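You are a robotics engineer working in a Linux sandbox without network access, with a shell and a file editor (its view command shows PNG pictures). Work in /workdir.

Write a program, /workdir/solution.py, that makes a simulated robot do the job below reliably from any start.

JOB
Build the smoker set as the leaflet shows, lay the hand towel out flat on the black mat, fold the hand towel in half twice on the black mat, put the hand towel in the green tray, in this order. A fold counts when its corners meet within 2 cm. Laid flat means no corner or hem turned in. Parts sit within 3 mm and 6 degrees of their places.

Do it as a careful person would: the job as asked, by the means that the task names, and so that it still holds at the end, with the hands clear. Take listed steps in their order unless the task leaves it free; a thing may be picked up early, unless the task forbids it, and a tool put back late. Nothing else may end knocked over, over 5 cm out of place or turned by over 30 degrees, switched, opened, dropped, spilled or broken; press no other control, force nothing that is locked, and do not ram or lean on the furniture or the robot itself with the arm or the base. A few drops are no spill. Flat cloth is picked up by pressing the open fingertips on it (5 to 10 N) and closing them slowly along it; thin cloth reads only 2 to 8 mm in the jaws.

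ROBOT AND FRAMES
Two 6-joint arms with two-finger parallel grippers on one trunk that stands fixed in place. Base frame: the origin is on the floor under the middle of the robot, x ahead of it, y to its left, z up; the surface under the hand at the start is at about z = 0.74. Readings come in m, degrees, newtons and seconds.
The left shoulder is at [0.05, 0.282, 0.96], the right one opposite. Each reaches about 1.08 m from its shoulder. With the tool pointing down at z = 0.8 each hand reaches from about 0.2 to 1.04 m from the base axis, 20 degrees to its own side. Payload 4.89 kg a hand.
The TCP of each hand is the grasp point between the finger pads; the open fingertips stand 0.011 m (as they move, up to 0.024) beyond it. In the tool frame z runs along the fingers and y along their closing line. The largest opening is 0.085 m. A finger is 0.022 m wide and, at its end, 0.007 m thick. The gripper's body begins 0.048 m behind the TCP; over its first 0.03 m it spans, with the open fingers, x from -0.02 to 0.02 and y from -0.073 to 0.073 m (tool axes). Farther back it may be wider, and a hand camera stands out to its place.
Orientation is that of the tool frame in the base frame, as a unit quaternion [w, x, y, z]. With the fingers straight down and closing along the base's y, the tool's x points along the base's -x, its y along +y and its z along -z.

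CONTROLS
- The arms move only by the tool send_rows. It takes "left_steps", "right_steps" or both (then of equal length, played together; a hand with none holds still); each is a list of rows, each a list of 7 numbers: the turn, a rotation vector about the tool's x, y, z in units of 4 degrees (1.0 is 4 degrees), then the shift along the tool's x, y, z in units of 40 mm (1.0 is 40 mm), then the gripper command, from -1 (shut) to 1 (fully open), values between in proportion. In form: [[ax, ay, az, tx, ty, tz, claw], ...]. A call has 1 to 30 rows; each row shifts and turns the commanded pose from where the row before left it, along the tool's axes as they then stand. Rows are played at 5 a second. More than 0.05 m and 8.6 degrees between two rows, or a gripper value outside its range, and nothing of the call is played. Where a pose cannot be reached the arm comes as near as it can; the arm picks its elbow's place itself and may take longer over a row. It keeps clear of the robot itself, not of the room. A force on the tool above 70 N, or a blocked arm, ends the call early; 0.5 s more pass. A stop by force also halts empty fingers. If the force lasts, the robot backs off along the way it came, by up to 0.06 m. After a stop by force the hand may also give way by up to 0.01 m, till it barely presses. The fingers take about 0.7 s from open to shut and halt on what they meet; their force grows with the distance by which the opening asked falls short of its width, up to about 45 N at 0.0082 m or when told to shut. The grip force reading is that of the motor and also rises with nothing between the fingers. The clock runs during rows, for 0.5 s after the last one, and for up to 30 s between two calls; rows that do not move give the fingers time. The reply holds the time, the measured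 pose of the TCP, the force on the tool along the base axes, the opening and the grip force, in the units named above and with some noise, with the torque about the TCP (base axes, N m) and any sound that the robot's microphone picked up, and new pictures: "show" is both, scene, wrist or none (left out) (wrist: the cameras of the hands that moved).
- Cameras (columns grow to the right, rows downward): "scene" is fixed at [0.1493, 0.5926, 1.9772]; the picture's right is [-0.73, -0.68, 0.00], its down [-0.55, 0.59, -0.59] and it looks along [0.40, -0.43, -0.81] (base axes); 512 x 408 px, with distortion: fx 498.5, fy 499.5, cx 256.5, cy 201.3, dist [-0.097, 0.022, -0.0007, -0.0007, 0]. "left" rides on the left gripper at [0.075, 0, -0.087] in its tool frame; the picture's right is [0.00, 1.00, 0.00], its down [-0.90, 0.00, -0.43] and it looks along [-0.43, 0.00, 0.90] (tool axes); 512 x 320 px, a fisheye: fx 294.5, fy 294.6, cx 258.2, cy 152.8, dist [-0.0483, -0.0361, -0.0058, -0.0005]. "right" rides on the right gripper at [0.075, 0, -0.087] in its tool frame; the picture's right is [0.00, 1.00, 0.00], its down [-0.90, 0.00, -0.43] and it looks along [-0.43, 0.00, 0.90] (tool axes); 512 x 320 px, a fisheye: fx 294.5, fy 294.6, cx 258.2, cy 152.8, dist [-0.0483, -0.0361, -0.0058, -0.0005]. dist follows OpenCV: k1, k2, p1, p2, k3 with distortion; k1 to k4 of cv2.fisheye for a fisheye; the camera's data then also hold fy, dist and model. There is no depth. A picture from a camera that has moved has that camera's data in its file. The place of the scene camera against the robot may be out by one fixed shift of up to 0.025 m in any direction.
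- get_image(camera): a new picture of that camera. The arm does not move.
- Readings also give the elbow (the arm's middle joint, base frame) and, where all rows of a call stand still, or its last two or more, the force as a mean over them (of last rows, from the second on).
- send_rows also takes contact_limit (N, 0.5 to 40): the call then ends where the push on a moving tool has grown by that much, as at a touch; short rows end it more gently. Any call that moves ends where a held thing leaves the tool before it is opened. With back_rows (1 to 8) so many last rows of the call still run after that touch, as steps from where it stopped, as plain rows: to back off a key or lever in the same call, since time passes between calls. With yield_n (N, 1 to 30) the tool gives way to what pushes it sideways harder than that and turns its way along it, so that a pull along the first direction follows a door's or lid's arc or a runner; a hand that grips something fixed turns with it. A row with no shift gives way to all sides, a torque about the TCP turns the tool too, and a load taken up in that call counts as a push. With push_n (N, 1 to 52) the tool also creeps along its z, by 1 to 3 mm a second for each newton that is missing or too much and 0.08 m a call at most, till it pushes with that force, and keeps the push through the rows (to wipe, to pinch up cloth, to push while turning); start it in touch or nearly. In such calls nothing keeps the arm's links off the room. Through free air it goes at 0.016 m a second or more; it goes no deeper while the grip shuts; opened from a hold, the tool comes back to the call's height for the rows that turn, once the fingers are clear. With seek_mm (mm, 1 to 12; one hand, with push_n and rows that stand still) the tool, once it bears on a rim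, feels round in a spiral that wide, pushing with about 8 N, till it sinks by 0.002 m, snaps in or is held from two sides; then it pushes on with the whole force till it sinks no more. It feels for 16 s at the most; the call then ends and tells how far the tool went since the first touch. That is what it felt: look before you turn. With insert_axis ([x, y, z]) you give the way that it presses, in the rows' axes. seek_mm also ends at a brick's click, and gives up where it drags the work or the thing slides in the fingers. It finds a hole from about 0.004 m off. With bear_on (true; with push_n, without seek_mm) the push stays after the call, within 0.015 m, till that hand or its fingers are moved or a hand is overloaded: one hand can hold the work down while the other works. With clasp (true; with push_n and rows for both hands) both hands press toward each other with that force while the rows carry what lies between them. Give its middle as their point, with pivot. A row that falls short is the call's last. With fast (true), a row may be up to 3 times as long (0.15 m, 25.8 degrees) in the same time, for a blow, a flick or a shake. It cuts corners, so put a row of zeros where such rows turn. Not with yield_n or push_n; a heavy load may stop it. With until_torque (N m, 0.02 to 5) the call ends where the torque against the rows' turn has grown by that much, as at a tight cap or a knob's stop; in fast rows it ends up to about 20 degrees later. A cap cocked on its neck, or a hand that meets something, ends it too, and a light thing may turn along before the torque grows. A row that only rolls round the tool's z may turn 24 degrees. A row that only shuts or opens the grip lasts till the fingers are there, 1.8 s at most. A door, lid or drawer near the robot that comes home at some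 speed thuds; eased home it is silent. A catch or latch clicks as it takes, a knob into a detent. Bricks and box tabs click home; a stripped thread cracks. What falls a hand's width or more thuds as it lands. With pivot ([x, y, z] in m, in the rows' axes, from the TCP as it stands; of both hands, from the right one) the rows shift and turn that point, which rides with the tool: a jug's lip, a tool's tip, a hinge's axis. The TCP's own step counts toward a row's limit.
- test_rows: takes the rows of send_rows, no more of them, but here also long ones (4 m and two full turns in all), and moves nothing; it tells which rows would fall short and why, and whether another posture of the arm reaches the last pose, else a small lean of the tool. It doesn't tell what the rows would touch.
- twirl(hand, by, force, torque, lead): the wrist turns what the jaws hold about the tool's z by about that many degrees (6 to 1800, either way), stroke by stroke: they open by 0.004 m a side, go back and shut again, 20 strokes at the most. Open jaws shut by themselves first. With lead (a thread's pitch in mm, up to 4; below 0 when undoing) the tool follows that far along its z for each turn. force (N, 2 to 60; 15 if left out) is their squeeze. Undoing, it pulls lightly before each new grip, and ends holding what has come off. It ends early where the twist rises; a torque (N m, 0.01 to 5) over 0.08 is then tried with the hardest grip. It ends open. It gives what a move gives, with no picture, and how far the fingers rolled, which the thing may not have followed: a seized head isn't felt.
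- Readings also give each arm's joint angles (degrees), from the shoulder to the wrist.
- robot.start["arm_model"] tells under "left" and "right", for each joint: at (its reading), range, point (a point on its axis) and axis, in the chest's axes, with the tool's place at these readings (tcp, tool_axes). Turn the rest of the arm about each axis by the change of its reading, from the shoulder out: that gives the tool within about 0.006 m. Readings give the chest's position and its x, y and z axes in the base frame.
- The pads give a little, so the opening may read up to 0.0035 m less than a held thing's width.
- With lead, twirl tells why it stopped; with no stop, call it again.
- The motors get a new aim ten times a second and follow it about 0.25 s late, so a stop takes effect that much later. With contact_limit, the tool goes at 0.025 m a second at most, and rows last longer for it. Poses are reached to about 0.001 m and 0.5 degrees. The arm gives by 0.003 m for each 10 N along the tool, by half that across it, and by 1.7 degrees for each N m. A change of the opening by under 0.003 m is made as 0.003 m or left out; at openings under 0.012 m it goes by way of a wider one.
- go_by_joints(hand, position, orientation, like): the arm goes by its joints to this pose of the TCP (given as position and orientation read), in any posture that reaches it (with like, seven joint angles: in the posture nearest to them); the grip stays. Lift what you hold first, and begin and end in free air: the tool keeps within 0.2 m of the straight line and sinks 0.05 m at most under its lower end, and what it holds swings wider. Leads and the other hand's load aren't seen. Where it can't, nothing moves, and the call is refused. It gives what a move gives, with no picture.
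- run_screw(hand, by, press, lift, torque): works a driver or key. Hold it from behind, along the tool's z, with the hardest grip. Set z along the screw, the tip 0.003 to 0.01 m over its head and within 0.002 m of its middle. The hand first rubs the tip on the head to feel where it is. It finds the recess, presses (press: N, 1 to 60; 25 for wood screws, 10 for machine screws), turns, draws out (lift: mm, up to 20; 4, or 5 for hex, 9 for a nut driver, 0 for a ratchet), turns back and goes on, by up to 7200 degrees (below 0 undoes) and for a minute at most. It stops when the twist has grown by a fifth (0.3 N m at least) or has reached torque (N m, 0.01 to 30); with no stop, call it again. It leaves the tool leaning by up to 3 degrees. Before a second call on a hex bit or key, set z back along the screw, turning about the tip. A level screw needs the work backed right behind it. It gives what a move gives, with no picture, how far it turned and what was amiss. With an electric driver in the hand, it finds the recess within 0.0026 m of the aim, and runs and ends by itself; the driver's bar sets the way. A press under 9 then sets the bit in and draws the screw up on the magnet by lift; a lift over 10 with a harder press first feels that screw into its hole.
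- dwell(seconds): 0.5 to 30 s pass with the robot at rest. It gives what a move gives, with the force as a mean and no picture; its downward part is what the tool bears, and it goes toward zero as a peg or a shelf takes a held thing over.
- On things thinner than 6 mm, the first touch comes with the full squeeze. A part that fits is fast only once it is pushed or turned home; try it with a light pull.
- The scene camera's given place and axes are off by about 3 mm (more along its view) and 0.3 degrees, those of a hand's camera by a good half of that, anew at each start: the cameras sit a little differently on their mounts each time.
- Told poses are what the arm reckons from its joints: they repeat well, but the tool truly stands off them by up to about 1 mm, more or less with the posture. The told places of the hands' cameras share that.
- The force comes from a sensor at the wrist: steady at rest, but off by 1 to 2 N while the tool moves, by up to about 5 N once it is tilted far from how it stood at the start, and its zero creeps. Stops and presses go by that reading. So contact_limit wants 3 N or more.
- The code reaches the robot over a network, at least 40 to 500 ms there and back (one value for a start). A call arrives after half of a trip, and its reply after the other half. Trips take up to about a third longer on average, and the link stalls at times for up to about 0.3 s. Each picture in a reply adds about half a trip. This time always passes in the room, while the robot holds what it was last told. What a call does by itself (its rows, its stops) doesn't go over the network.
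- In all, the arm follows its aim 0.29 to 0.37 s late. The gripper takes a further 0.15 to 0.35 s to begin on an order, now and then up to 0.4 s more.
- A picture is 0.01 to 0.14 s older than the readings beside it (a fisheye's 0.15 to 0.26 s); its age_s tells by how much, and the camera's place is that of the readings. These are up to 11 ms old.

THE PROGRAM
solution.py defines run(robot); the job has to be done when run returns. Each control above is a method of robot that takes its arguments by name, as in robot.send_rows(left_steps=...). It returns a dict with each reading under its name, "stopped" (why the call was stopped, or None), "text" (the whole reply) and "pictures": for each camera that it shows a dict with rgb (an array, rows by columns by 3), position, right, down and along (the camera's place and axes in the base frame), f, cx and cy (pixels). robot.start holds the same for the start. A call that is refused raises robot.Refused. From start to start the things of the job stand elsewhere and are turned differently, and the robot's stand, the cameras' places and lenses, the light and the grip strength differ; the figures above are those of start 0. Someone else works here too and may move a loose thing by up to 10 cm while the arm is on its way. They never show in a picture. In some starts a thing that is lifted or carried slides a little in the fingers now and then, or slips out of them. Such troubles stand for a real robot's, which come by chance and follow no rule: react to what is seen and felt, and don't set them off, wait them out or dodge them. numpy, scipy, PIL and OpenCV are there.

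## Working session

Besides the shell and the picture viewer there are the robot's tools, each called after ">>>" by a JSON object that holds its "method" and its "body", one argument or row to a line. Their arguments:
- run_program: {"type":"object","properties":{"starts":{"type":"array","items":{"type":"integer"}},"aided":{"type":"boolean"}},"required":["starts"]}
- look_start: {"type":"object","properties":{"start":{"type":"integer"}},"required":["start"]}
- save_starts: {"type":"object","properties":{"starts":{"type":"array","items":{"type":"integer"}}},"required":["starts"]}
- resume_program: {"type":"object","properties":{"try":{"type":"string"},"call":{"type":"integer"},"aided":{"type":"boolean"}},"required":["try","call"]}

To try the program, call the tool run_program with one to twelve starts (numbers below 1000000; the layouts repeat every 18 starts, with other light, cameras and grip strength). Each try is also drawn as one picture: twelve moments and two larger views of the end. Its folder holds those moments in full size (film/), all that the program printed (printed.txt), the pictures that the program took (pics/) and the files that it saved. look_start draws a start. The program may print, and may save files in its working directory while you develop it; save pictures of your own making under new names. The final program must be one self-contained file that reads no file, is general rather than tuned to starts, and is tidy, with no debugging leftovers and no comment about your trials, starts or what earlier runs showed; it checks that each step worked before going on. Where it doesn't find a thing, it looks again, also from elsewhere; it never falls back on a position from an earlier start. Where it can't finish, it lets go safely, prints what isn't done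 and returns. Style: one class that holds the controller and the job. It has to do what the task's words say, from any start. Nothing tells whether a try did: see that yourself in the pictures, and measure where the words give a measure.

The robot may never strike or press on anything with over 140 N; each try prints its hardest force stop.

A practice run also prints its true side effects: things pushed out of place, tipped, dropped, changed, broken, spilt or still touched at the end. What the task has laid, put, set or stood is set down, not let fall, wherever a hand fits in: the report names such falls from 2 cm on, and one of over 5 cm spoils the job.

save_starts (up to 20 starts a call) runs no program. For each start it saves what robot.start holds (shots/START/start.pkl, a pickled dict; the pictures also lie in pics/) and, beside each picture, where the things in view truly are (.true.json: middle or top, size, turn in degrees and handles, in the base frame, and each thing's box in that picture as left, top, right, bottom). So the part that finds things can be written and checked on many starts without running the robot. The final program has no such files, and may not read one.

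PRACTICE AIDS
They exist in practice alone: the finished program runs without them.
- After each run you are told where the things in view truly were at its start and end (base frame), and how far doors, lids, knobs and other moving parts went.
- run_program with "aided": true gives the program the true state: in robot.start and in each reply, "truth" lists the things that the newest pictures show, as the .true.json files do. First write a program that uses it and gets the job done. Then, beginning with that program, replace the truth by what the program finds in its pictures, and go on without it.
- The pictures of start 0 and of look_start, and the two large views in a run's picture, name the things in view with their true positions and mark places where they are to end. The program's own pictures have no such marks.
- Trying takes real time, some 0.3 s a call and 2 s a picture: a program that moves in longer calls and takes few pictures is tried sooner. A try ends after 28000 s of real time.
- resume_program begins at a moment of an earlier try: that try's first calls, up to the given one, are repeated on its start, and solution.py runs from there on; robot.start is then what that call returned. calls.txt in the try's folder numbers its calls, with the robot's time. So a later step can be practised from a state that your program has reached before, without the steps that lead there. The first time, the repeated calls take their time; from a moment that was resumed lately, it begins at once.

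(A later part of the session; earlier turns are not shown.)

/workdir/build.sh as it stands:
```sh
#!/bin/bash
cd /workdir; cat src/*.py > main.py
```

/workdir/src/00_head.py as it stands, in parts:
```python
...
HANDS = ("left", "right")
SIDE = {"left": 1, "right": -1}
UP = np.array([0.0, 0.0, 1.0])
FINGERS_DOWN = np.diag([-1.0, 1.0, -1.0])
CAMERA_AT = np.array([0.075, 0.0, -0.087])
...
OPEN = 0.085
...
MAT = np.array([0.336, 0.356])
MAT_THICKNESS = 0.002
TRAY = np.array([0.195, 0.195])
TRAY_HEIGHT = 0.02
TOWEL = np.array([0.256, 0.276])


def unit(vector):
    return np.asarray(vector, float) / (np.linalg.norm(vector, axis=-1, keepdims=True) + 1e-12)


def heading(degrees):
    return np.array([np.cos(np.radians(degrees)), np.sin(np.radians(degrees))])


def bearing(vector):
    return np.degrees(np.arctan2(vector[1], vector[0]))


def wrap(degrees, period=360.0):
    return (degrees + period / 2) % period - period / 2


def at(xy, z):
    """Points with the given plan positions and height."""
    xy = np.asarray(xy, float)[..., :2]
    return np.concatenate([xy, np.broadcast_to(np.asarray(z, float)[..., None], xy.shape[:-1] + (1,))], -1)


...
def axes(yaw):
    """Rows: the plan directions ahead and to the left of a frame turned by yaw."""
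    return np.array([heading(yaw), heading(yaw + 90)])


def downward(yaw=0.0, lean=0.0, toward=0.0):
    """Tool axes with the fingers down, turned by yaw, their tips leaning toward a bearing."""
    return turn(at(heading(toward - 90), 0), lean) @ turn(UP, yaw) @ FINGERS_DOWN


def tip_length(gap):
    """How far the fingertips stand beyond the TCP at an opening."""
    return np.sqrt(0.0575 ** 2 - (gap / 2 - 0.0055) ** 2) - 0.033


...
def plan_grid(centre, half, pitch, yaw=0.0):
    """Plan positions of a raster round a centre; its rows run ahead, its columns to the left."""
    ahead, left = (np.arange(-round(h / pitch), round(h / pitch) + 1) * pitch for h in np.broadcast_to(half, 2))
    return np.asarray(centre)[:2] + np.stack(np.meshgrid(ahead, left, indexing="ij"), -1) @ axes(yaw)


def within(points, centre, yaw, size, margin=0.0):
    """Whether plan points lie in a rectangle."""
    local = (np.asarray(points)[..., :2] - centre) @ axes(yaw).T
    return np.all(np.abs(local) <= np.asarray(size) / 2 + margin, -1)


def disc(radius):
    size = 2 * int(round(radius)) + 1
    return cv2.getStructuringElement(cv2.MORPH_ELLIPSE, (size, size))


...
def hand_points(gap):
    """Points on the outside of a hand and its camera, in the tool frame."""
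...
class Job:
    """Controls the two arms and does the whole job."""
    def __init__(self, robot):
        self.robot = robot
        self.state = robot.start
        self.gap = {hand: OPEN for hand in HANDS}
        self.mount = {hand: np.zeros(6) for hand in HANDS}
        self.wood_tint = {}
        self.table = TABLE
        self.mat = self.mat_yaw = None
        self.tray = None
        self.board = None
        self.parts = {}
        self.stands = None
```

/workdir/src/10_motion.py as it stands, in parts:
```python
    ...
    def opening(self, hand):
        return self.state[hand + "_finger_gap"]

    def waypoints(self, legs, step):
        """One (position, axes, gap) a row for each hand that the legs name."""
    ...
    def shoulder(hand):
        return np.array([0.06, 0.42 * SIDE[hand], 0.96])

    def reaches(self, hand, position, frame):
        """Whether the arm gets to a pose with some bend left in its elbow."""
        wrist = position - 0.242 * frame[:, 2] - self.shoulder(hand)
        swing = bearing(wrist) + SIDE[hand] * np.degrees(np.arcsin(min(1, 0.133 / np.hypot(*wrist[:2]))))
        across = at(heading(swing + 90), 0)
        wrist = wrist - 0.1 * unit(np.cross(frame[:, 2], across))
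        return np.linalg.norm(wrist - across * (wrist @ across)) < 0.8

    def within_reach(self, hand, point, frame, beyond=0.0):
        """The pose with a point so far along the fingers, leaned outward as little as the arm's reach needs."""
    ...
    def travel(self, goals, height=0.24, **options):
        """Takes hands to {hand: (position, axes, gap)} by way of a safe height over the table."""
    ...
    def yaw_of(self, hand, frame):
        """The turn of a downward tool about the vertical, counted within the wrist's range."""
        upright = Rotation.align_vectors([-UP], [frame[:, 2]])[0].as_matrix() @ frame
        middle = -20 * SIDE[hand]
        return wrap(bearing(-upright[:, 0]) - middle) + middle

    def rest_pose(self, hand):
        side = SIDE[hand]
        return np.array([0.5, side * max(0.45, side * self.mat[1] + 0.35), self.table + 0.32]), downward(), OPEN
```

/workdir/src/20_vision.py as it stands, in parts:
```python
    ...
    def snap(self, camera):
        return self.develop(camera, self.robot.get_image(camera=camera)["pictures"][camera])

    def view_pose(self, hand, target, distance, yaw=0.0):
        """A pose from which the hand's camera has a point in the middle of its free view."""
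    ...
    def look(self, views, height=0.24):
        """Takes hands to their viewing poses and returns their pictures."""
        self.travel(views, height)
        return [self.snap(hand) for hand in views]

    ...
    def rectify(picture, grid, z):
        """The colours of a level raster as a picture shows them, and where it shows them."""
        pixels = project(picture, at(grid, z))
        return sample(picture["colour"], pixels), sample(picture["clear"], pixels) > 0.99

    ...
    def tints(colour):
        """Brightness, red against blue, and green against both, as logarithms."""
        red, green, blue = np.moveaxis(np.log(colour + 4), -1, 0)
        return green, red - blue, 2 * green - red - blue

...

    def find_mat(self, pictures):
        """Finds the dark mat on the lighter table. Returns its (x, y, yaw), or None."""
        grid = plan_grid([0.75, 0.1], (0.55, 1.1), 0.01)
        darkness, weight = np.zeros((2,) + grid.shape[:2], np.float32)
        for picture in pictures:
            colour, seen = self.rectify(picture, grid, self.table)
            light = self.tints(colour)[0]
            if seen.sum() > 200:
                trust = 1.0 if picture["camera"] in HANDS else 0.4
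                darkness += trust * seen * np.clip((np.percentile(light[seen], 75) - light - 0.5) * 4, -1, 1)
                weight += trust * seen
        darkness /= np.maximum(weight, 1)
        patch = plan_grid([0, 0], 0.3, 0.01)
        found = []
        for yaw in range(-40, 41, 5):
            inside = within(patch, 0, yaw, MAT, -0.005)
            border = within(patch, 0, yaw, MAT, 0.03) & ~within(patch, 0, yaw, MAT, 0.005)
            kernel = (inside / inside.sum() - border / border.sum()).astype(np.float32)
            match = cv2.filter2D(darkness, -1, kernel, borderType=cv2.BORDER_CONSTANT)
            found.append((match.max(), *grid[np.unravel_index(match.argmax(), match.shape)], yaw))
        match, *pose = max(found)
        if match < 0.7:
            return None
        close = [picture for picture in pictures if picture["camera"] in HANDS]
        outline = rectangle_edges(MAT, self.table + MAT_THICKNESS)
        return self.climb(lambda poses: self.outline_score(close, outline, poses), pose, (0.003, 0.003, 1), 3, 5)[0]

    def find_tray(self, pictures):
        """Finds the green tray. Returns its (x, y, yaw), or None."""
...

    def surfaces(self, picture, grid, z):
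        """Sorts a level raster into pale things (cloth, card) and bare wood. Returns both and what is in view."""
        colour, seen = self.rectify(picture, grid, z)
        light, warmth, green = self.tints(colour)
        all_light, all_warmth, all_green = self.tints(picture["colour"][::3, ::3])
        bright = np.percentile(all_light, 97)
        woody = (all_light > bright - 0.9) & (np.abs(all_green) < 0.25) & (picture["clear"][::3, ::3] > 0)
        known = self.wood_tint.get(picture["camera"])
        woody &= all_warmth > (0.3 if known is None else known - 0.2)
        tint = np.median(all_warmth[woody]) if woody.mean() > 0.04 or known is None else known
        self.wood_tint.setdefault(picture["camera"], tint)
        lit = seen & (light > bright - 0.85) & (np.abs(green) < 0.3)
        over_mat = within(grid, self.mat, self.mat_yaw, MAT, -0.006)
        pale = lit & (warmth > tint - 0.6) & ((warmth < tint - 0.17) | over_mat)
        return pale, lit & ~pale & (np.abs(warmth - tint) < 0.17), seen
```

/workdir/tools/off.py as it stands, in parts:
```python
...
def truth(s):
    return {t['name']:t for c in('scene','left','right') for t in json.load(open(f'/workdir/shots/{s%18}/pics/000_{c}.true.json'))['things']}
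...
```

View /workdir/view/a.png

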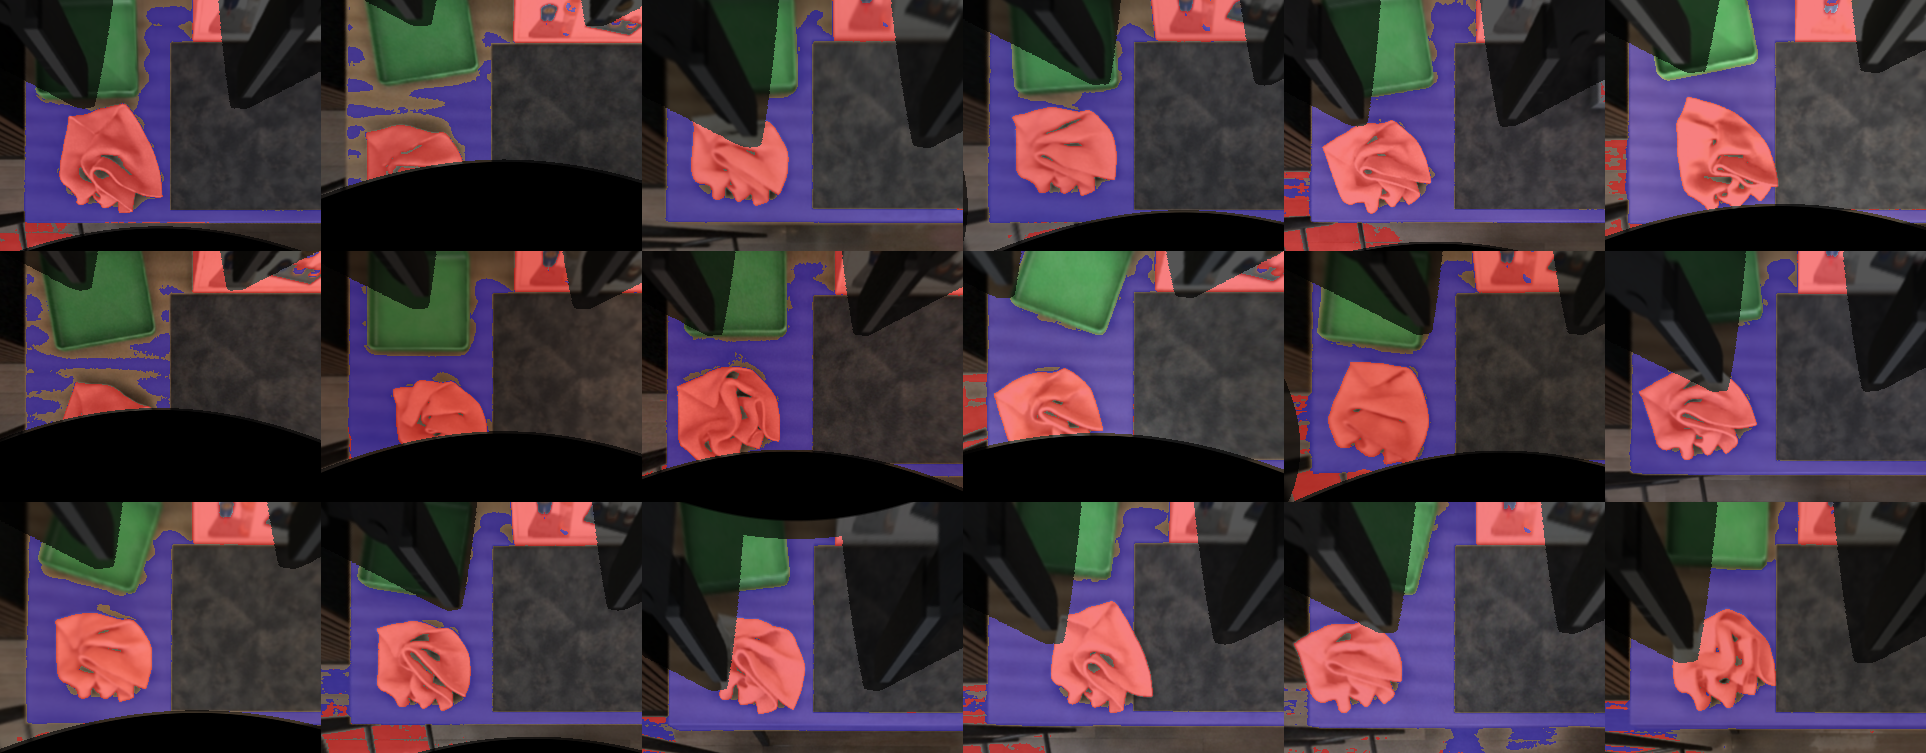

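```bash
cd /workdir; python3 - <<'E'
s=open('src/20_vision.py').read()
i=s.index("    def surfaces(")
s=s[:i]+'''    def on_table(self, points, margin=0.0):
        local = self.in_mat_frame(points)
        return (local[..., 0] > self.table_near + margin) & (local[..., 1] < self.table_left - margin)

    def find_table_edges(self, pictures):
        """The table's near edge and left end in the mat's frame: where it turns dark beyond the mat."""
        edges = []
        for axis, sign, span, across in ((0, -1, (0.176, 0.4), (-0.17, 0.17)), (1, 1, (0.25, 0.8), (-0.17, 0.3))):
            out = sign * np.arange(*span, 0.002)
            local = np.stack(np.meshgrid(out, np.linspace(*across, 40), indexing="ij"), -1)
            grid = self.mat + (local[..., ::-1] if axis else local) @ axes(self.mat_yaw)
            drops = []
            for picture in pictures:
                colour, seen = self.rectify(picture, grid, self.table)
                red = np.log(colour[..., 0] + 4)
                drops.append(np.ma.array(red[:-4] - red[4:], mask=~(seen[:-4] & seen[4:])))
            drops = np.ma.concatenate(drops, 1)
            drop = np.ma.median(drops, 1).filled(0) * (drops.count(1) > 10)
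            edges.append(out[drop.argmax() + 2] if drop.max() > 0.25 else out[-1])
        self.table_near, self.table_left = edges

    def pale_things(self, pictures, grid, z):
        """Where all pictures that show a point of a level raster see cloth or card, and where any shows it."""
        pale, shown = np.ones(grid.shape[:2], bool), np.zeros(grid.shape[:2], bool)
        top = plan_grid(self.mat, (0.3, 0.7), 0.005, self.mat_yaw)
        top = top[self.on_table(top, 0.005) & ~within(top, self.mat, self.mat_yaw, MAT, 0.005)]
        over_mat = within(grid, self.mat, self.mat_yaw, MAT, -0.005)
        for picture in pictures:
            colour, seen = self.rectify(picture, top, self.table)
            light, warmth, green = self.tints(colour[seen])
            tint = self.wood_tint.get(picture["camera"], 0.5)
            wood = (warmth > tint - 0.2) & (np.abs(green) < 0.25)
            if wood.sum() > 60:
                level, tint = np.median(light[wood]), np.median(warmth[wood])
                self.wood_tint.setdefault(picture["camera"], tint)
            else:
                level = np.percentile(self.tints(picture["colour"])[0], 90) - 0.35
            colour, seen = self.rectify(picture, grid, z)
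            light, warmth, green = self.tints(colour)
            white = (warmth > tint - 0.65) & (warmth < tint - 0.17) & (light > level - 0.45) & (np.abs(green) < 0.3)
            pale &= np.where(over_mat, light > level - 0.2, white) | ~seen
            shown |= seen
        return pale & shown, shown

    def find_stands(self, pictures):
        """For each strip of the table, how far ahead the foot of a standing card is (in the mat's frame)."""
        grid = plan_grid(self.on_mat(0.25, -0.2), (0.25, 0.8), 0.004, self.mat_yaw)
        local = self.in_mat_frame(grid)
        pale = self.pale_things(pictures, grid, self.table)[0] & self.on_table(grid, 0.01)
        pale = cv2.morphologyEx(pale.astype(np.uint8), cv2.MORPH_OPEN, disc(1))
        labels, count = ndimage.label(cv2.morphologyEx(pale, cv2.MORPH_CLOSE, disc(3)))
        feet = np.full(grid.shape[1], 9.0)
        for label in range(1, count + 1):
            card = labels == label
            if card.sum() * 0.004 ** 2 > 0.006 and local[card][:, 0].max() > 0.25:
                feet = np.minimum(feet, np.where(card, local[..., 0], 9.0).min(0))
        feet = ndimage.maximum_filter1d(ndimage.minimum_filter1d(feet, 21), 21)
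        self.stands = local[0, :, 1], ndimage.minimum_filter1d(feet, 3)

    def behind_stands(self, points):
        """How far plan points lie beyond the foot of a standing card."""
        local = self.in_mat_frame(points)
        strips, feet = self.stands
        return local[..., 0] - feet[np.clip(np.searchsorted(strips, local[..., 1]), 0, len(feet) - 1)]

    def clearance(self, points, skip=()):
        """The least distance of some points from the standing cards, the tray, the board and the parts."""
        height = points[:, 2] - self.table
        gaps = [np.maximum(0.59 * height - 0.81 * self.behind_stands(points), height - STAND_HEIGHT)]
        for name, pose, size, top in (("tray", self.tray, TRAY, TRAY_HEIGHT), ("board", self.board, BOARD, BOARD_TOP)):
            if pose is not None and name not in skip:
                outside = np.abs((points[:, :2] - pose[:2]) @ axes(pose[2]).T) - size / 2
                gaps.append(np.maximum(outside.max(1), height - top))
        for name, place in self.parts.items():
            if name not in skip:
                aside = np.linalg.norm(points[:, :2] - place[:2], axis=1) - PARTS[name]["radius"]
                gaps.append(np.maximum(aside, points[:, 2] - place[2] - PARTS[name]["height"]))
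        return min(gap.min() for gap in gaps)

    def hand_clearance(self, position, frame, gap, skip=()):
        return self.clearance(position + hand_points(gap) @ frame.T, skip)

    def survey(self):
        """Finds the mat, the table's edges, the tray and the standing cards. Returns the pictures of the parts."""
        pictures = [self.develop(camera, raw) for camera, raw in self.state["pictures"].items()]
        mat = self.find_mat(pictures)
        for shift in (0.0, 0.25, -0.25):
            if mat is None:
                targets = {hand: at([0.68, shift + 0.25 * SIDE[hand]], self.table) for hand in HANDS}
                pictures += self.look({hand: self.view_pose(hand, targets[hand], 0.5) for hand in HANDS})
                mat = self.find_mat(pictures)
        if mat is None:
            raise RuntimeError("the black mat was not found")
        self.mat, self.mat_yaw = mat[:2], mat[2]
        pictures = [picture for picture in pictures if picture["camera"] in HANDS]
        stops = (((-0.1, 0.14), (-0.09, -0.27)), ((-0.06, 0.36), (-0.09, -0.5)),
                 ((0.15, 0.34), (0.11, -0.5)), ((0.12, 0.14), (0.11, -0.27)))
        for spots in stops:
            pictures += self.look({hand: self.view_pose(hand, at(self.on_mat(*spot), self.table), distance)
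                                   for hand, spot, distance in zip(HANDS, spots, (0.43, 0.38))})
        self.find_table_edges(pictures)
        self.find_stands(pictures)
        self.tray = self.find_tray([picture for picture in pictures if picture["camera"] == "left"])
        return [picture for picture in pictures if picture["camera"] == "right"]

'''
s=s.replace('''    def find_mat(self''','''    def in_mat_frame(self, points):
        return (np.asarray(points)[..., :2] - self.mat) @ axes(self.mat_yaw).T

    def find_mat(self''')
open('src/20_vision.py','w').write(s)
s=open('src/00_head.py').read()
s=s.replace("TOWEL = np.array([0.256, 0.276])\n","TOWEL = np.array([0.256, 0.276])\nSTAND_HEIGHT = 0.27\nBOARD = np.array([0.236, 0.09])\nBOARD_TOP = 0.015\nPARTS = {}\n")
s=s.replace("        self.tray = None\n","        self.table_near = self.table_left = None\n        self.tray = None\n")
open('src/00_head.py','w').write(s)
E
cat > src/40_towel.py <<'E'
    # ------------------------------------------------------------------ finding the towel

    def find_towel(self, pictures, height=0.006):
        """The towel as seen from above: its outline, area, centre and whether all of it was in view."""
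        pitch = 0.0015
        grid = plan_grid(self.on_mat(0.05, 0.13), (0.33, 0.45), pitch, self.mat_yaw)
        pale, shown = self.pale_things(pictures, grid, self.table + height)
        pale &= self.on_table(grid) & (self.behind_stands(grid) < -0.004)
        for name, place in self.parts.items():
            pale &= np.linalg.norm(grid - place[:2], axis=-1) > PARTS[name]["radius"] + 0.01
        if self.board is not None:
            pale &= ~within(grid, self.board[:2], self.board[2], BOARD, 0.004)
        mask = cv2.morphologyEx(pale.astype(np.uint8), cv2.MORPH_OPEN, disc(1))
        mask = cv2.morphologyEx(mask, cv2.MORPH_CLOSE, disc(3))
        contours = cv2.findContours(mask, cv2.RETR_EXTERNAL, cv2.CHAIN_APPROX_NONE)[0]
        contour = max(contours, key=cv2.contourArea, default=None)
        if contour is None or cv2.contourArea(contour) * pitch ** 2 < 0.004:
            return None
        columns, rows = contour[:, 0].T
        outline = ndimage.gaussian_filter1d(grid[rows, columns], 1.0, axis=0, mode="wrap")
        length = np.r_[0, np.cumsum(np.linalg.norm(np.diff(outline, axis=0), axis=1))]
        outline = np.stack([np.interp(np.arange(0, length[-1], 0.002), length, c) for c in outline.T], -1)
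        if cv2.contourArea(outline.astype(np.float32), oriented=True) < 0:
            outline = outline[::-1]
        body = cv2.drawContours(np.zeros_like(mask), [contour], 0, 1, -1) > 0
        hidden = cv2.dilate((~shown).astype(np.uint8), disc(3))[rows, columns]
        return {"outline": outline, "area": body.sum() * pitch ** 2, "centre": grid[body].mean(0),
                "body": grid[::4, ::4][body[::4, ::4]], "whole": hidden.mean() < 0.01}

    def look_at_towel(self, centre, height=0.006):
        """Looks at the towel from two sides, and again from elsewhere while it is not all in view."""
        search = [self.on_mat(*spot) for spot in ((0, 0), (-0.05, 0.3), (0.15, 0.33), (-0.05, -0.15))]
        towel = None
        for _ in range(6):
            beside = at(heading(self.mat_yaw + 90) * 0.07, 0)
            target = at(centre, self.table)
            views = {hand: self.view_pose(hand, target + SIDE[hand] * beside, 0.44, self.mat_yaw - 90 * SIDE[hand])
                     for hand in HANDS}
            if all(frame[2, 2] < -0.9 for _, frame, _ in views.values()):
                pictures = self.look(views)
            else:
                hand = min(HANDS, key=lambda name: views[name][1][2, 2])
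                self.rest(OTHER[hand])
                poses = [self.view_pose(hand, target + side * beside, 0.46, self.mat_yaw - 30 * side) for side in (1, -1)]
                pictures = [self.look({hand: pose})[0] for pose in poses]
            towel = self.find_towel(pictures, height)
            if towel is not None and towel["whole"]:
                break
            if towel is None and not search:
                break
            centre = search.pop(0) if towel is None else towel["centre"]
        if towel is None:
            raise RuntimeError("the towel was not found")
        return towel

    @staticmethod
    def towel_tips(outline):
        """The points of an outline: each with its place, its inward direction and how like a true corner it is."""
        ahead, behind = unit(np.roll(outline, -7, 0) - outline), unit(outline - np.roll(outline, 7, 0))
        bend = np.degrees(np.arctan2(behind[:, 0] * ahead[:, 1] - behind[:, 1] * ahead[:, 0], (behind * ahead).sum(1)))
        tips = []
        for index in np.flatnonzero((bend > 28) & (bend == ndimage.maximum_filter1d(bend, 17, mode="wrap"))):
            sides, middles, ragged = [], [], 0.0
            for sign in (-1, 1):
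                run = outline[(index + sign * np.arange(3, 19)) % len(outline)]
                _, spread, directions = np.linalg.svd(run - run.mean(0))
                sides.append(directions[0] * np.sign(directions[0] @ (run[-1] - run[0])))
                middles.append(run.mean(0))
                ragged += spread[1] / np.sqrt(len(run))
            angle = np.degrees(np.arccos(np.clip(sides[0] @ sides[1], -1, 1)))
            lengths = np.linalg.lstsq(np.array([sides[0], -sides[1]]).T, middles[1] - middles[0], rcond=None)[0]
            blunt = np.linalg.norm(middles[0] + sides[0] * lengths[0] - outline[index])
            square = np.exp(-0.5 * ((angle - 90) / (12 if angle > 90 else 25)) ** 2)
            crisp = np.exp(-0.5 * (max(blunt - 0.003, 0) / 0.003) ** 2 - 0.5 * (max(ragged - 0.0008, 0) / 0.0015) ** 2)
            tips.append({"at": outline[index], "inward": unit(sides[0] + sides[1]), "corner": square * crisp})
        return tips

    def towel_rectangle(self, towel):
        """The rectangle that fits the towel best: centre, yaw (nearest the mat's), size, and the worst misfit."""
        outline = towel["outline"]
        centre, _, yaw = cv2.minAreaRect((outline * 1000).astype(np.float32))
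        yaw = self.mat_yaw + wrap(yaw - self.mat_yaw, 90)
        size = np.ptp(outline @ axes(yaw).T, axis=0)

        def misfit(values):
            return (np.abs((outline - values[:2]) @ axes(values[2]).T) - values[3:] / 2).max(1)

        fit = least_squares(misfit, [*np.array(centre) / 1000, yaw, *size], loss="soft_l1", f_scale=0.002,
                            x_scale=[1, 1, 400, 1, 1]).x
        corners = fit[:2] + (np.array([(1, 1), (1, -1), (-1, -1), (-1, 1)]) * fit[3:] / 2) @ axes(fit[2])
        missing = np.linalg.norm(outline[:, None] - corners, axis=-1).min(0)
        return {"centre": fit[:2], "yaw": fit[2], "size": fit[3:], "misfit": np.abs(misfit(fit)).max(),
                "corner_gap": missing.max()}

    def lies_flat(self, shape):
        """Whether a fitted towel has its full size, straight hems and all four corners out."""
        return (np.all(np.abs(np.sort(shape["size"]) - TOWEL) < 0.011)
                and shape["misfit"] < 0.009 and shape["corner_gap"] < 0.01)

    # ------------------------------------------------------------------ handling cloth

    def pinch_pose(self, hand, point, across, gap, camera_side):
        """A pose with both fingertips on the table round a point, closing about along a direction; or None."""
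        yaw = bearing(across) - 90
        if -heading(yaw) @ camera_side < 0:
            yaw += 180
        options = itertools.product((0, 15, -15, 30, -30, 45, -45), range(-36, 37, 4), (0, 180))
        for swing, lean, flip in sorted(options, key=lambda o: abs(o[0]) + abs(o[1]) + o[2] / 3):
            frame = downward(yaw + swing + flip, lean, yaw + swing)
            position = at(point, self.table + MAT_THICKNESS + 0.011 * abs(frame[2, 0])) - tip_length(gap) * frame[:, 2]
            fingertips = point + np.outer([-1, 1], frame[:2, 1]) * (gap / 2 + 0.004)
            if (abs(self.yaw_of(hand, frame) + 20 * SIDE[hand]) < 150
                    and self.reaches(hand, position + 0.03 * UP, frame) and self.on_table(fingertips, 0.004).all()
                    and self.hand_clearance(position, frame, gap) > 0.005):
                return position, frame, gap
        return None

    def towel_still_there(self, towel, hands):
        """Whether the hands' cameras see the towel where it was."""
        grid = plan_grid(towel["centre"], 0.22, 0.004)
        pale, shown = self.pale_things([self.snap(hand) for hand in hands], grid, self.table + 0.008)
        outline = (towel["outline"] - grid[0, 0])[:, ::-1] / 0.004
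        body = cv2.fillPoly(np.zeros(grid.shape[:2], np.uint8), [outline.round().astype(np.int32)], 1)
        inside = (cv2.erode(body, disc(3)) > 0) & shown
        over_mat = within(grid, self.mat, self.mat_yaw, MAT, -0.01) & shown
        around = (cv2.dilate(body, disc(10)) > cv2.dilate(body, disc(5))) & over_mat
        return pale[inside].sum() >= 0.8 * inside.sum() and pale[around].sum() <= 0.15 * around.sum() + 5

    def pinch(self, towel, poses, thickness=0.008):
        """Presses the open fingertips on the cloth and shuts them. Returns the hands that hold it."""
        self.rest(*(hand for hand in HANDS if hand not in poses))
        self.travel({hand: self.within_reach(hand, p + 0.08 * UP, f) + (g,) for hand, (p, f, g) in poses.items()}, 0.2)
        if not self.towel_still_there(towel, poses):
            return []
        self.move({hand: (p + 0.03 * UP, f) for hand, (p, f, _) in poses.items()},
                  {**{hand: (p + thickness * UP,) for hand, (p, _, _) in poses.items()}, "step": 0.012})
        self.move({**{hand: () for hand in poses}, "rows": 2},
                  {**{hand: (None, None, 0.0) for hand in poses}, "rows": 6}, push_n=7)
        self.move({**{hand: (self.pose(hand)[0] + 0.02 * UP,) for hand in poses}, "step": 0.01})
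        return [hand for hand in poses if self.holds_cloth(hand)]

    def holds_cloth(self, hand):
        return self.gap[hand] == 0 and self.opening(hand) > 0.0012

    def cloth_pose(self, hand, point, height, frame):
        """The pose with the shut fingertips at a height over a point of the mat."""
        return self.within_reach(hand, at(point, self.table + MAT_THICKNESS + height), frame, tip_length(0.005))

    def let_go(self, hands, away=(0.0, 0.0), gap=0.035):
        """Opens the fingers a little and draws them up off the cloth."""
        poses = {hand: self.pose(hand) for hand in hands}
        self.move({**{hand: (None, None, gap) for hand in hands}, "rows": 3}, {"rows": 2},
                  {**{hand: (p + at(away, 0.03),) for hand, (p, _) in poses.items()}, "step": 0.012},
                  {hand: self.within_reach(hand, p + at(away, 0.08), f) for hand, (p, f) in poses.items()})

    def set_cloth_down(self, hands):
        """Lowers whatever cloth the hands hold onto the middle of the mat and lets it go."""
        holding = [hand for hand in hands if self.holds_cloth(hand)]
        if holding:
            self.move({hand: self.cloth_pose(hand, self.pose(hand)[0], 0.025, self.pose(hand)[1]) for hand in holding},
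                      step=0.025)
        self.let_go(hands)

    # ------------------------------------------------------------------ laying the towel out

    def drag_towel(self, towel, random):
        """Pulls the towel by one of its points across the middle of the mat. Returns where it should then lie."""
        choices = []
        for tip in self.towel_tips(towel["outline"]):
            pull = unit(unit(tip["at"] - towel["centre"]) * 0.06 + self.on_mat(0.03, 0) - towel["centre"])
            end = self.on_mat(*np.clip(self.in_mat_frame(self.mat + 0.16 * pull) + [0.02, 0], -0.14, [0.11, 0.15]))
            worth = tip["corner"] + 1.5 * (-tip["inward"] @ pull) + random.normal(0, 0.15)
            choices.append((worth, tip, pull, end))
        for _, tip, pull, end in sorted(choices, key=lambda choice: -choice[0]):
            farthest = {hand: max(np.linalg.norm(p - self.shoulder(hand)[:2]) for p in (tip["at"], end)) for hand in HANDS}
            hand = min(HANDS, key=farthest.get)
            camera_side = heading(180 - 30 * SIDE[hand])
            pose = self.pinch_pose(hand, tip["at"] + 0.014 * tip["inward"], tip["inward"], 0.045, camera_side)
            if pose is None:
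                continue
            if not self.pinch(towel, {hand: pose}, 0.012):
                self.let_go([hand])
                return towel["centre"]
            yaw = self.yaw_of(hand, pose[1])
            yaw += np.clip(wrap(bearing(-pull) - bearing(tip["inward"])), -45, 45)
            frame = downward(np.clip(yaw, -130, 130))
            self.move({hand: self.cloth_pose(hand, tip["at"], 0.05, pose[1])},
                      {hand: self.cloth_pose(hand, end - 0.03 * pull, 0.05, frame)},
                      {hand: self.cloth_pose(hand, end, 0.008, frame)}, step=0.03)
            self.let_go([hand], pull * 0.01)
            return end - 0.17 * pull
        raise RuntimeError("no point of the towel can be taken hold of")

    def choose_pair(self, towel, random, noise):
        """Pinch poses for the two points of the towel most likely to be the ends of one hem; or None."""
        choices = []
        for first, second in itertools.combinations(self.towel_tips(towel["outline"]), 2):
            line = first["at"] - second["at"]
            length = np.linalg.norm(line)
            normal = unit(line[::-1] * [-1, 1])
            sides = (towel["body"] - first["at"]) @ normal
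            beyond = min((sides > 0.01).mean(), (sides < -0.01).mean())
            worth = (first["corner"] + second["corner"] + 0.8 * np.exp(-0.5 * ((length - TOWEL.mean()) / 0.035) ** 2)
                     - 3 * beyond - 10 * max(length - 0.29, 0) + random.normal(0, noise))
            worth += 0.2 * abs(unit(line) @ heading(self.mat_yaw + 90))
            if line @ heading(self.mat_yaw + 90) < 0:
                first, second = second, first
            if length > 0.16:
                choices.append((worth, first, second, normal * np.sign(sides.mean())))
        for _, first, second, normal in sorted(choices, key=lambda choice: -choice[0]):
            poses = {}
            for hand, tip, other in (("left", first, second), ("right", second, first)):
                across = normal if normal @ tip["inward"] > 0.5 else tip["inward"]
                outward = unit(tip["at"] - other["at"])
                poses[hand] = self.pinch_pose(hand, tip["at"] + 0.017 * tip["inward"], across, 0.036, outward)
                if poses[hand] is None or poses[hand][1][:2, 0] @ outward < 0:
                    break
            else:
                return poses
        return None

    def held_edge(self, ahead, height, width, lean=0.0):
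        """Poses of both hands holding an edge of the towel across the mat."""
        poses = {}
        for hand in HANDS:
            point = self.on_mat(ahead, SIDE[hand] * width / 2 + max(0, width - 0.27) / 3)
            frame = downward(self.mat_yaw - 90 * SIDE[hand], lean, self.mat_yaw)
            poses[hand] = self.cloth_pose(hand, point, height, frame)
        return poses

    def fingertips(self, hand):
        position, frame = self.pose(hand)
        return position + tip_length(0.005) * frame[:, 2]

    def hang_and_lay(self, towel, poses):
        """Lifts the towel by two points, pulls the edge between them taut and lays it out from the far side."""
        if len(self.pinch(towel, poses)) < 2:
            self.set_cloth_down(HANDS)
            return
        tips = {hand: self.fingertips(hand)[:2] for hand in HANDS}
        middle, line = (tips["left"] + tips["right"]) / 2, tips["left"] - tips["right"]
        width = np.linalg.norm(line) - 0.01
        swing = wrap(bearing(line) - self.mat_yaw - 90)
        legs = []
        for part, height in ((0.0, 0.1), (0.33, 0.24), (0.67, 0.3)):
            centre = middle + (self.on_mat(0.0, 0) - middle) * min(1, 0.25 + 1.5 * part)
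            yaw = self.mat_yaw + swing * (1 - part)
            legs.append({hand: self.cloth_pose(hand, centre + SIDE[hand] * width / 2 * heading(yaw + 90), height,
                                               downward(yaw - 90 * SIDE[hand])) for hand in HANDS})
        self.move(*legs, self.held_edge(0.03, 0.32, width), step=0.035)
        if all(map(self.holds_cloth, HANDS)):
            self.move(self.held_edge(0.03, 0.32, 0.37), step=0.005, contact_limit=3)
            width = np.linalg.norm((self.fingertips("left") - self.fingertips("right"))[:2]) - 0.006
        if all(map(self.holds_cloth, HANDS)):
            path = ((0.13, 0.245, 10), (0.09, 0.195, 14), (0.0, 0.11, 22), (-0.085, 0.03, 30), (-0.108, 0.01, 30))
            self.move(self.held_edge(0.135, 0.3, width, 10), {"rows": 3},
                      *({**self.held_edge(ahead, height, width, lean), "step": 0.022} for ahead, height, lean in path),
                      step=0.025)
        if self.fingertips("left")[2] < self.table + 0.04:
            self.let_go(HANDS, -0.015 * heading(self.mat_yaw))
        else:
            self.set_cloth_down(HANDS)

    def spread_towel(self, centre):
        """Works on the towel until it lies flat and square on the mat. Returns it and its rectangle."""
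        random = np.random.default_rng(self.rounds)
        best, stuck = 0.0, 0
        for _ in range(14):
            self.rounds += 1
            towel = self.look_at_towel(centre)
            shape = self.towel_rectangle(towel)
            on_mat = within(towel["outline"], self.mat, self.mat_yaw, MAT)
            if self.lies_flat(shape) and on_mat.all() and abs(shape["yaw"] - self.mat_yaw) < 15:
                return towel, shape
            stuck = 0 if towel["area"] > best + 0.003 else stuck + 1
            best = max(best, towel["area"])
            spread = towel["area"] / TOWEL.prod()
            poses = None
            if np.linalg.norm(towel["centre"] - self.mat) < 0.17 and (spread > 0.8 or stuck % 3 < 2):
                poses = self.choose_pair(towel, random, 0.1 * stuck if spread < 0.9 else 0.03 * stuck)
            if poses is None:
                centre = self.drag_towel(towel, random)
            else:
                self.hang_and_lay(towel, poses)
                centre = self.mat
        raise RuntimeError("the towel would not lie flat on the mat")

    # ------------------------------------------------------------------ folding

    def fold_over(self, towel, shape, direction, hands, thickness):
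        """Takes the edge that lies against a direction and lays it on the opposite one. True if it was carried over."""
        length, width = np.abs(axes(bearing(direction)) @ axes(shape["yaw"]).T) @ shape["size"]
        aside = heading(bearing(direction) + 90)
        aside *= np.sign(aside @ heading(self.mat_yaw + 90) + 1e-6)
        lanes = {hand: shape["centre"] + aside * SIDE[hand] * (width / 2 - 0.016) * (len(hands) - 1) for hand in hands}
        poses = {}
        for hand in hands:
            camera_side = aside * SIDE[hand] if len(hands) == 2 else heading(180)
            point = lanes[hand] - direction * (length / 2 - self.inset)
            poses[hand] = self.pinch_pose(hand, point, direction, self.fold_gap, camera_side)
        if None in poses.values():
            return False
        if len(self.pinch(towel, poses, thickness + 0.004)) < len(hands):
            self.set_cloth_down(hands)
            return False
        span = length / 2 - self.short
        legs = []
        for angle in range(20, 181, 20):
            along, height = -span * np.cos(np.radians(angle)), 0.65 * span * np.sin(np.radians(angle))
            legs.append({})
            for hand in hands:
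                yaw = self.yaw_of(hand, poses[hand][1])
                yaw += wrap(bearing(direction) - 90 - yaw, 180) * angle / 180
                frame = downward(yaw, 30 * max(0, angle - 60) / 120, bearing(-direction))
                legs[-1][hand] = self.cloth_pose(hand, lanes[hand] + along * direction, height + thickness + 0.008, frame)
        carried = self.move(*legs, step=0.02) and all(map(self.holds_cloth, hands))
        if carried:
            self.let_go(hands, 0.012 * direction, 0.03)
        else:
            self.set_cloth_down(hands)
        return carried

    def put_in_tray(self, towel, shape, edge):
        """Takes the folded towel by the edge in a direction, and lays it in the tray."""
        hand = "left"
        length = np.abs(edge @ axes(shape["yaw"]).T) @ shape["size"]
        pose = self.pinch_pose(hand, shape["centre"] + edge * (length / 2 - self.tray_inset), edge, 0.05, heading(180))
        if pose is None:
            return False
        if not self.pinch(towel, {hand: pose}, 0.018):
            self.set_cloth_down([hand])
            return False
        ahead = heading(wrap(self.tray[2], 90))
        yaw = self.yaw_of(hand, pose[1])
        laid = bearing(ahead) - 90
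        self.move({hand: self.cloth_pose(hand, shape["centre"] + edge * length * 0.3, 0.07, pose[1])},
                  {hand: self.cloth_pose(hand, shape["centre"] - edge * length * 0.1, 0.15, pose[1])},
                  {hand: self.cloth_pose(hand, shape["centre"] - edge * length * 0.1, 0.19, downward(yaw))}, step=0.02)
        path = ((0.065, 0.18, 0), (0.06, 0.125, 10), (0.02, 0.08, 20), (-0.02, 0.04, 25), (-0.04, 0.02, 25))
        legs = [{hand: self.cloth_pose(hand, self.tray[:2] + ahead * along, height, downward(laid, lean, bearing(ahead)))}
                for along, height, lean in path]
        self.move({**legs[0], "step": 0.03}, {"rows": 3}, *legs[1:], step=0.015)
        self.let_go([hand], -0.005 * ahead, 0.035)
        return True

E
cat > src/90_tail.py <<'E'

def run(robot):
    Job(robot).run()
E
python3 - <<'E'
s=open('/workdir/src/00_head.py').read()
s=s.replace('SIDE = {"left": 1, "right": -1}\n','SIDE = {"left": 1, "right": -1}\nOTHER = {"left": "right", "right": "left"}\n').replace("        self.stands = None\n","        self.stands = None\n        self.rounds = 0\n")
open('/workdir/src/00_head.py','w').write(s)
s=open('/workdir/src/10_motion.py').read()
i=s.index("    def rest_pose")
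s=s[:i]+'''    def rest(self, *hands):
        """Parks hands high at their own sides, out of the other's way."""
        goals = {hand: (np.array([0.5, SIDE[hand] * max(0.42, SIDE[hand] * self.mat[1] + 0.4), self.table + 0.3]),
                        downward(), OPEN) for hand in hands}
        goals = {hand: goal for hand, goal in goals.items() if np.linalg.norm(goal[0] - self.pose(hand)[0]) > 0.02}
        if goals:
            self.travel(goals)

'''
open('/workdir/src/10_motion.py','w').write(s)
E
cat > dev.py <<'E'
"""logging wrapper used during development only"""
import time, pickle, traceback, numpy as np
from main import *
def log(*a):
    open('log.txt','a').write(' '.join(str(x) for x in a)+'\n')
def r3(v,k=3): return np.round(np.asarray(v,float),k).tolist()
class Spy:
    def __init__(s,robot):
        s.r=robot; s.start=robot.start; s.Refused=robot.Refused; s.truth={}; s.n=0; s.t=0; s.note(robot.start)
    def note(s,r):
        for t in r.get('truth') or []: s.truth[t['name']]=t
    def __getattr__(s,name):
        def call(**k):
            t0=time.time(); r=getattr(s.r,name)(**k); s.n+=1; s.note(r)
            if name=='get_image':
                p=r['pictures'][k['camera']]; log(' #%d'%s.n,'pic',k['camera']); return r
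            if 'time' in r:
                hs=[h for h in HANDS if h+'_steps' in k] or HANDS
                extra={a:b for a,b in r.items() if not a.startswith(('left_','right_','chest','left joints','right joints')) and a not in('text','pictures','truth','time','stopped')}
                log(' #%d'%s.n,'t',r['time'],name if name!='send_rows' else len(k[hs[0]+'_steps']),{a:b for a,b in k.items() if 'steps' not in a} or '',*[f"{h[0]} {r[h+'_position']} F{r[h+'_wrist_force']} g{r[h+'_finger_gap']}" for h in hs],(r['stopped'] or '')[:150],extra or '','rt%.0f'%(time.time()-t0))
            return r
        return call
class Dev(Job):
    def __init__(s,robot):
        super().__init__(Spy(robot)); s.npic=0
    def develop(s,camera,raw):
        p=super().develop(camera,raw); s.npic+=1; p['id']=s.npic
        keep={k:raw[k] for k in raw}; st={k:v for k,v in s.state.items() if k not in('pictures','text','arm_model','truth')}
        pickle.dump(dict(camera=camera,raw=keep,state=st,truth=dict(s.robot.truth),mount=s.mount.get(camera),call=s.robot.n),open('p%03d.pkl'%s.npic,'wb'))
        return p
    def keep(s,tag,**k):
        env={a:getattr(s,a) for a in('mat','mat_yaw','table','table_near','table_left','tray','board','parts','stands','wood_tint')}
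        pickle.dump(dict(tag=tag,env=env,truth=dict(s.robot.truth),call=s.robot.n,**k),open('events.pkl','ab'))
    def towel_truth(s):
        t=s.robot.truth.get('hand towel'); return t and (t['own_corners'],t['lies_open'],t['top_z'])
    def find_towel(s,pictures,height=0.006):
        t=super().find_towel(pictures,height); s.keep('towel',pics=[p['id'] for p in pictures],towel=t,height=height)
        if t is None: log('TOWEL none'); return t
        sh=s.towel_rectangle(t)
        log('TOWEL pics',[p['id'] for p in pictures],'area %.2f'%(t['area']/TOWEL.prod()),t['whole'],{k:r3(v,4) for k,v in sh.items()},'TRUE',s.towel_truth()); return t
    def pinch(s,towel,poses,*a,**k):
        s.keep('pinch',poses=poses); r=super().pinch(towel,poses,*a,**k); log('PINCH',list(poses),'->',r,[s.opening(h) for h in poses]); return r
    def towel_still_there(s,*a):
        r=super().towel_still_there(*a)
        if not r: log('NOT THERE pic',s.npic)
        return r
    def move(s,*legs,**k):
        way=s.waypoints(legs,k.get('step',0.04)); r=super().move(*legs,**k)
        if r and 'push_n' not in k:
            for h,w in way.items():
                e=np.linalg.norm(w[-1][0]-s.pose(h)[0])
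                if e>0.006: log('SHORT',h,r3(w[-1][0]),r3(e))
        return r
E
cat > solution.py <<'E'
import sys; sys.path.insert(0,'/workdir')
from dev import *
def run(robot):
    j=Dev(robot)
    try:
        j.survey(); j.keep('survey'); log('ENV',r3(j.mat),j.mat_yaw,j.table_near,j.table_left,j.tray)
        v=int(round(robot.start['left_position'][0]*1e4))
        j.inset,j.fold_gap,j.short=[(0.008,0.03,0.023),(0.012,0.04,0.03)][v%2]
        j.tray_inset=0.012; side=[-1,1][v//2%2]
        log('VARIANT',j.inset,j.fold_gap,j.short,side)
        towel,shape=j.spread_towel(j.on_mat(-0.07,0.3)); log('FLAT')
        log('FOLD1',j.fold_over(towel,shape,-heading(shape['yaw']),HANDS,0.004))
        towel=j.look_at_towel(shape['centre']-0.06*heading(shape['yaw']),0.009); shape=j.towel_rectangle(towel)
        log('FOLD2',j.fold_over(towel,shape,heading(shape['yaw']+90),['left'],0.008))
        towel=j.look_at_towel(shape['centre']+0.06*heading(shape['yaw']+90),0.014); shape=j.towel_rectangle(towel)
        log('TRAY',j.put_in_tray(towel,shape,side*heading(shape['yaw']+90)))
        j.look_at_towel(j.tray[:2],0.016)
    except Exception:
        log(traceback.format_exc())
E
./build.sh; python3 -c "import dev"
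```

```text
(no output)
```

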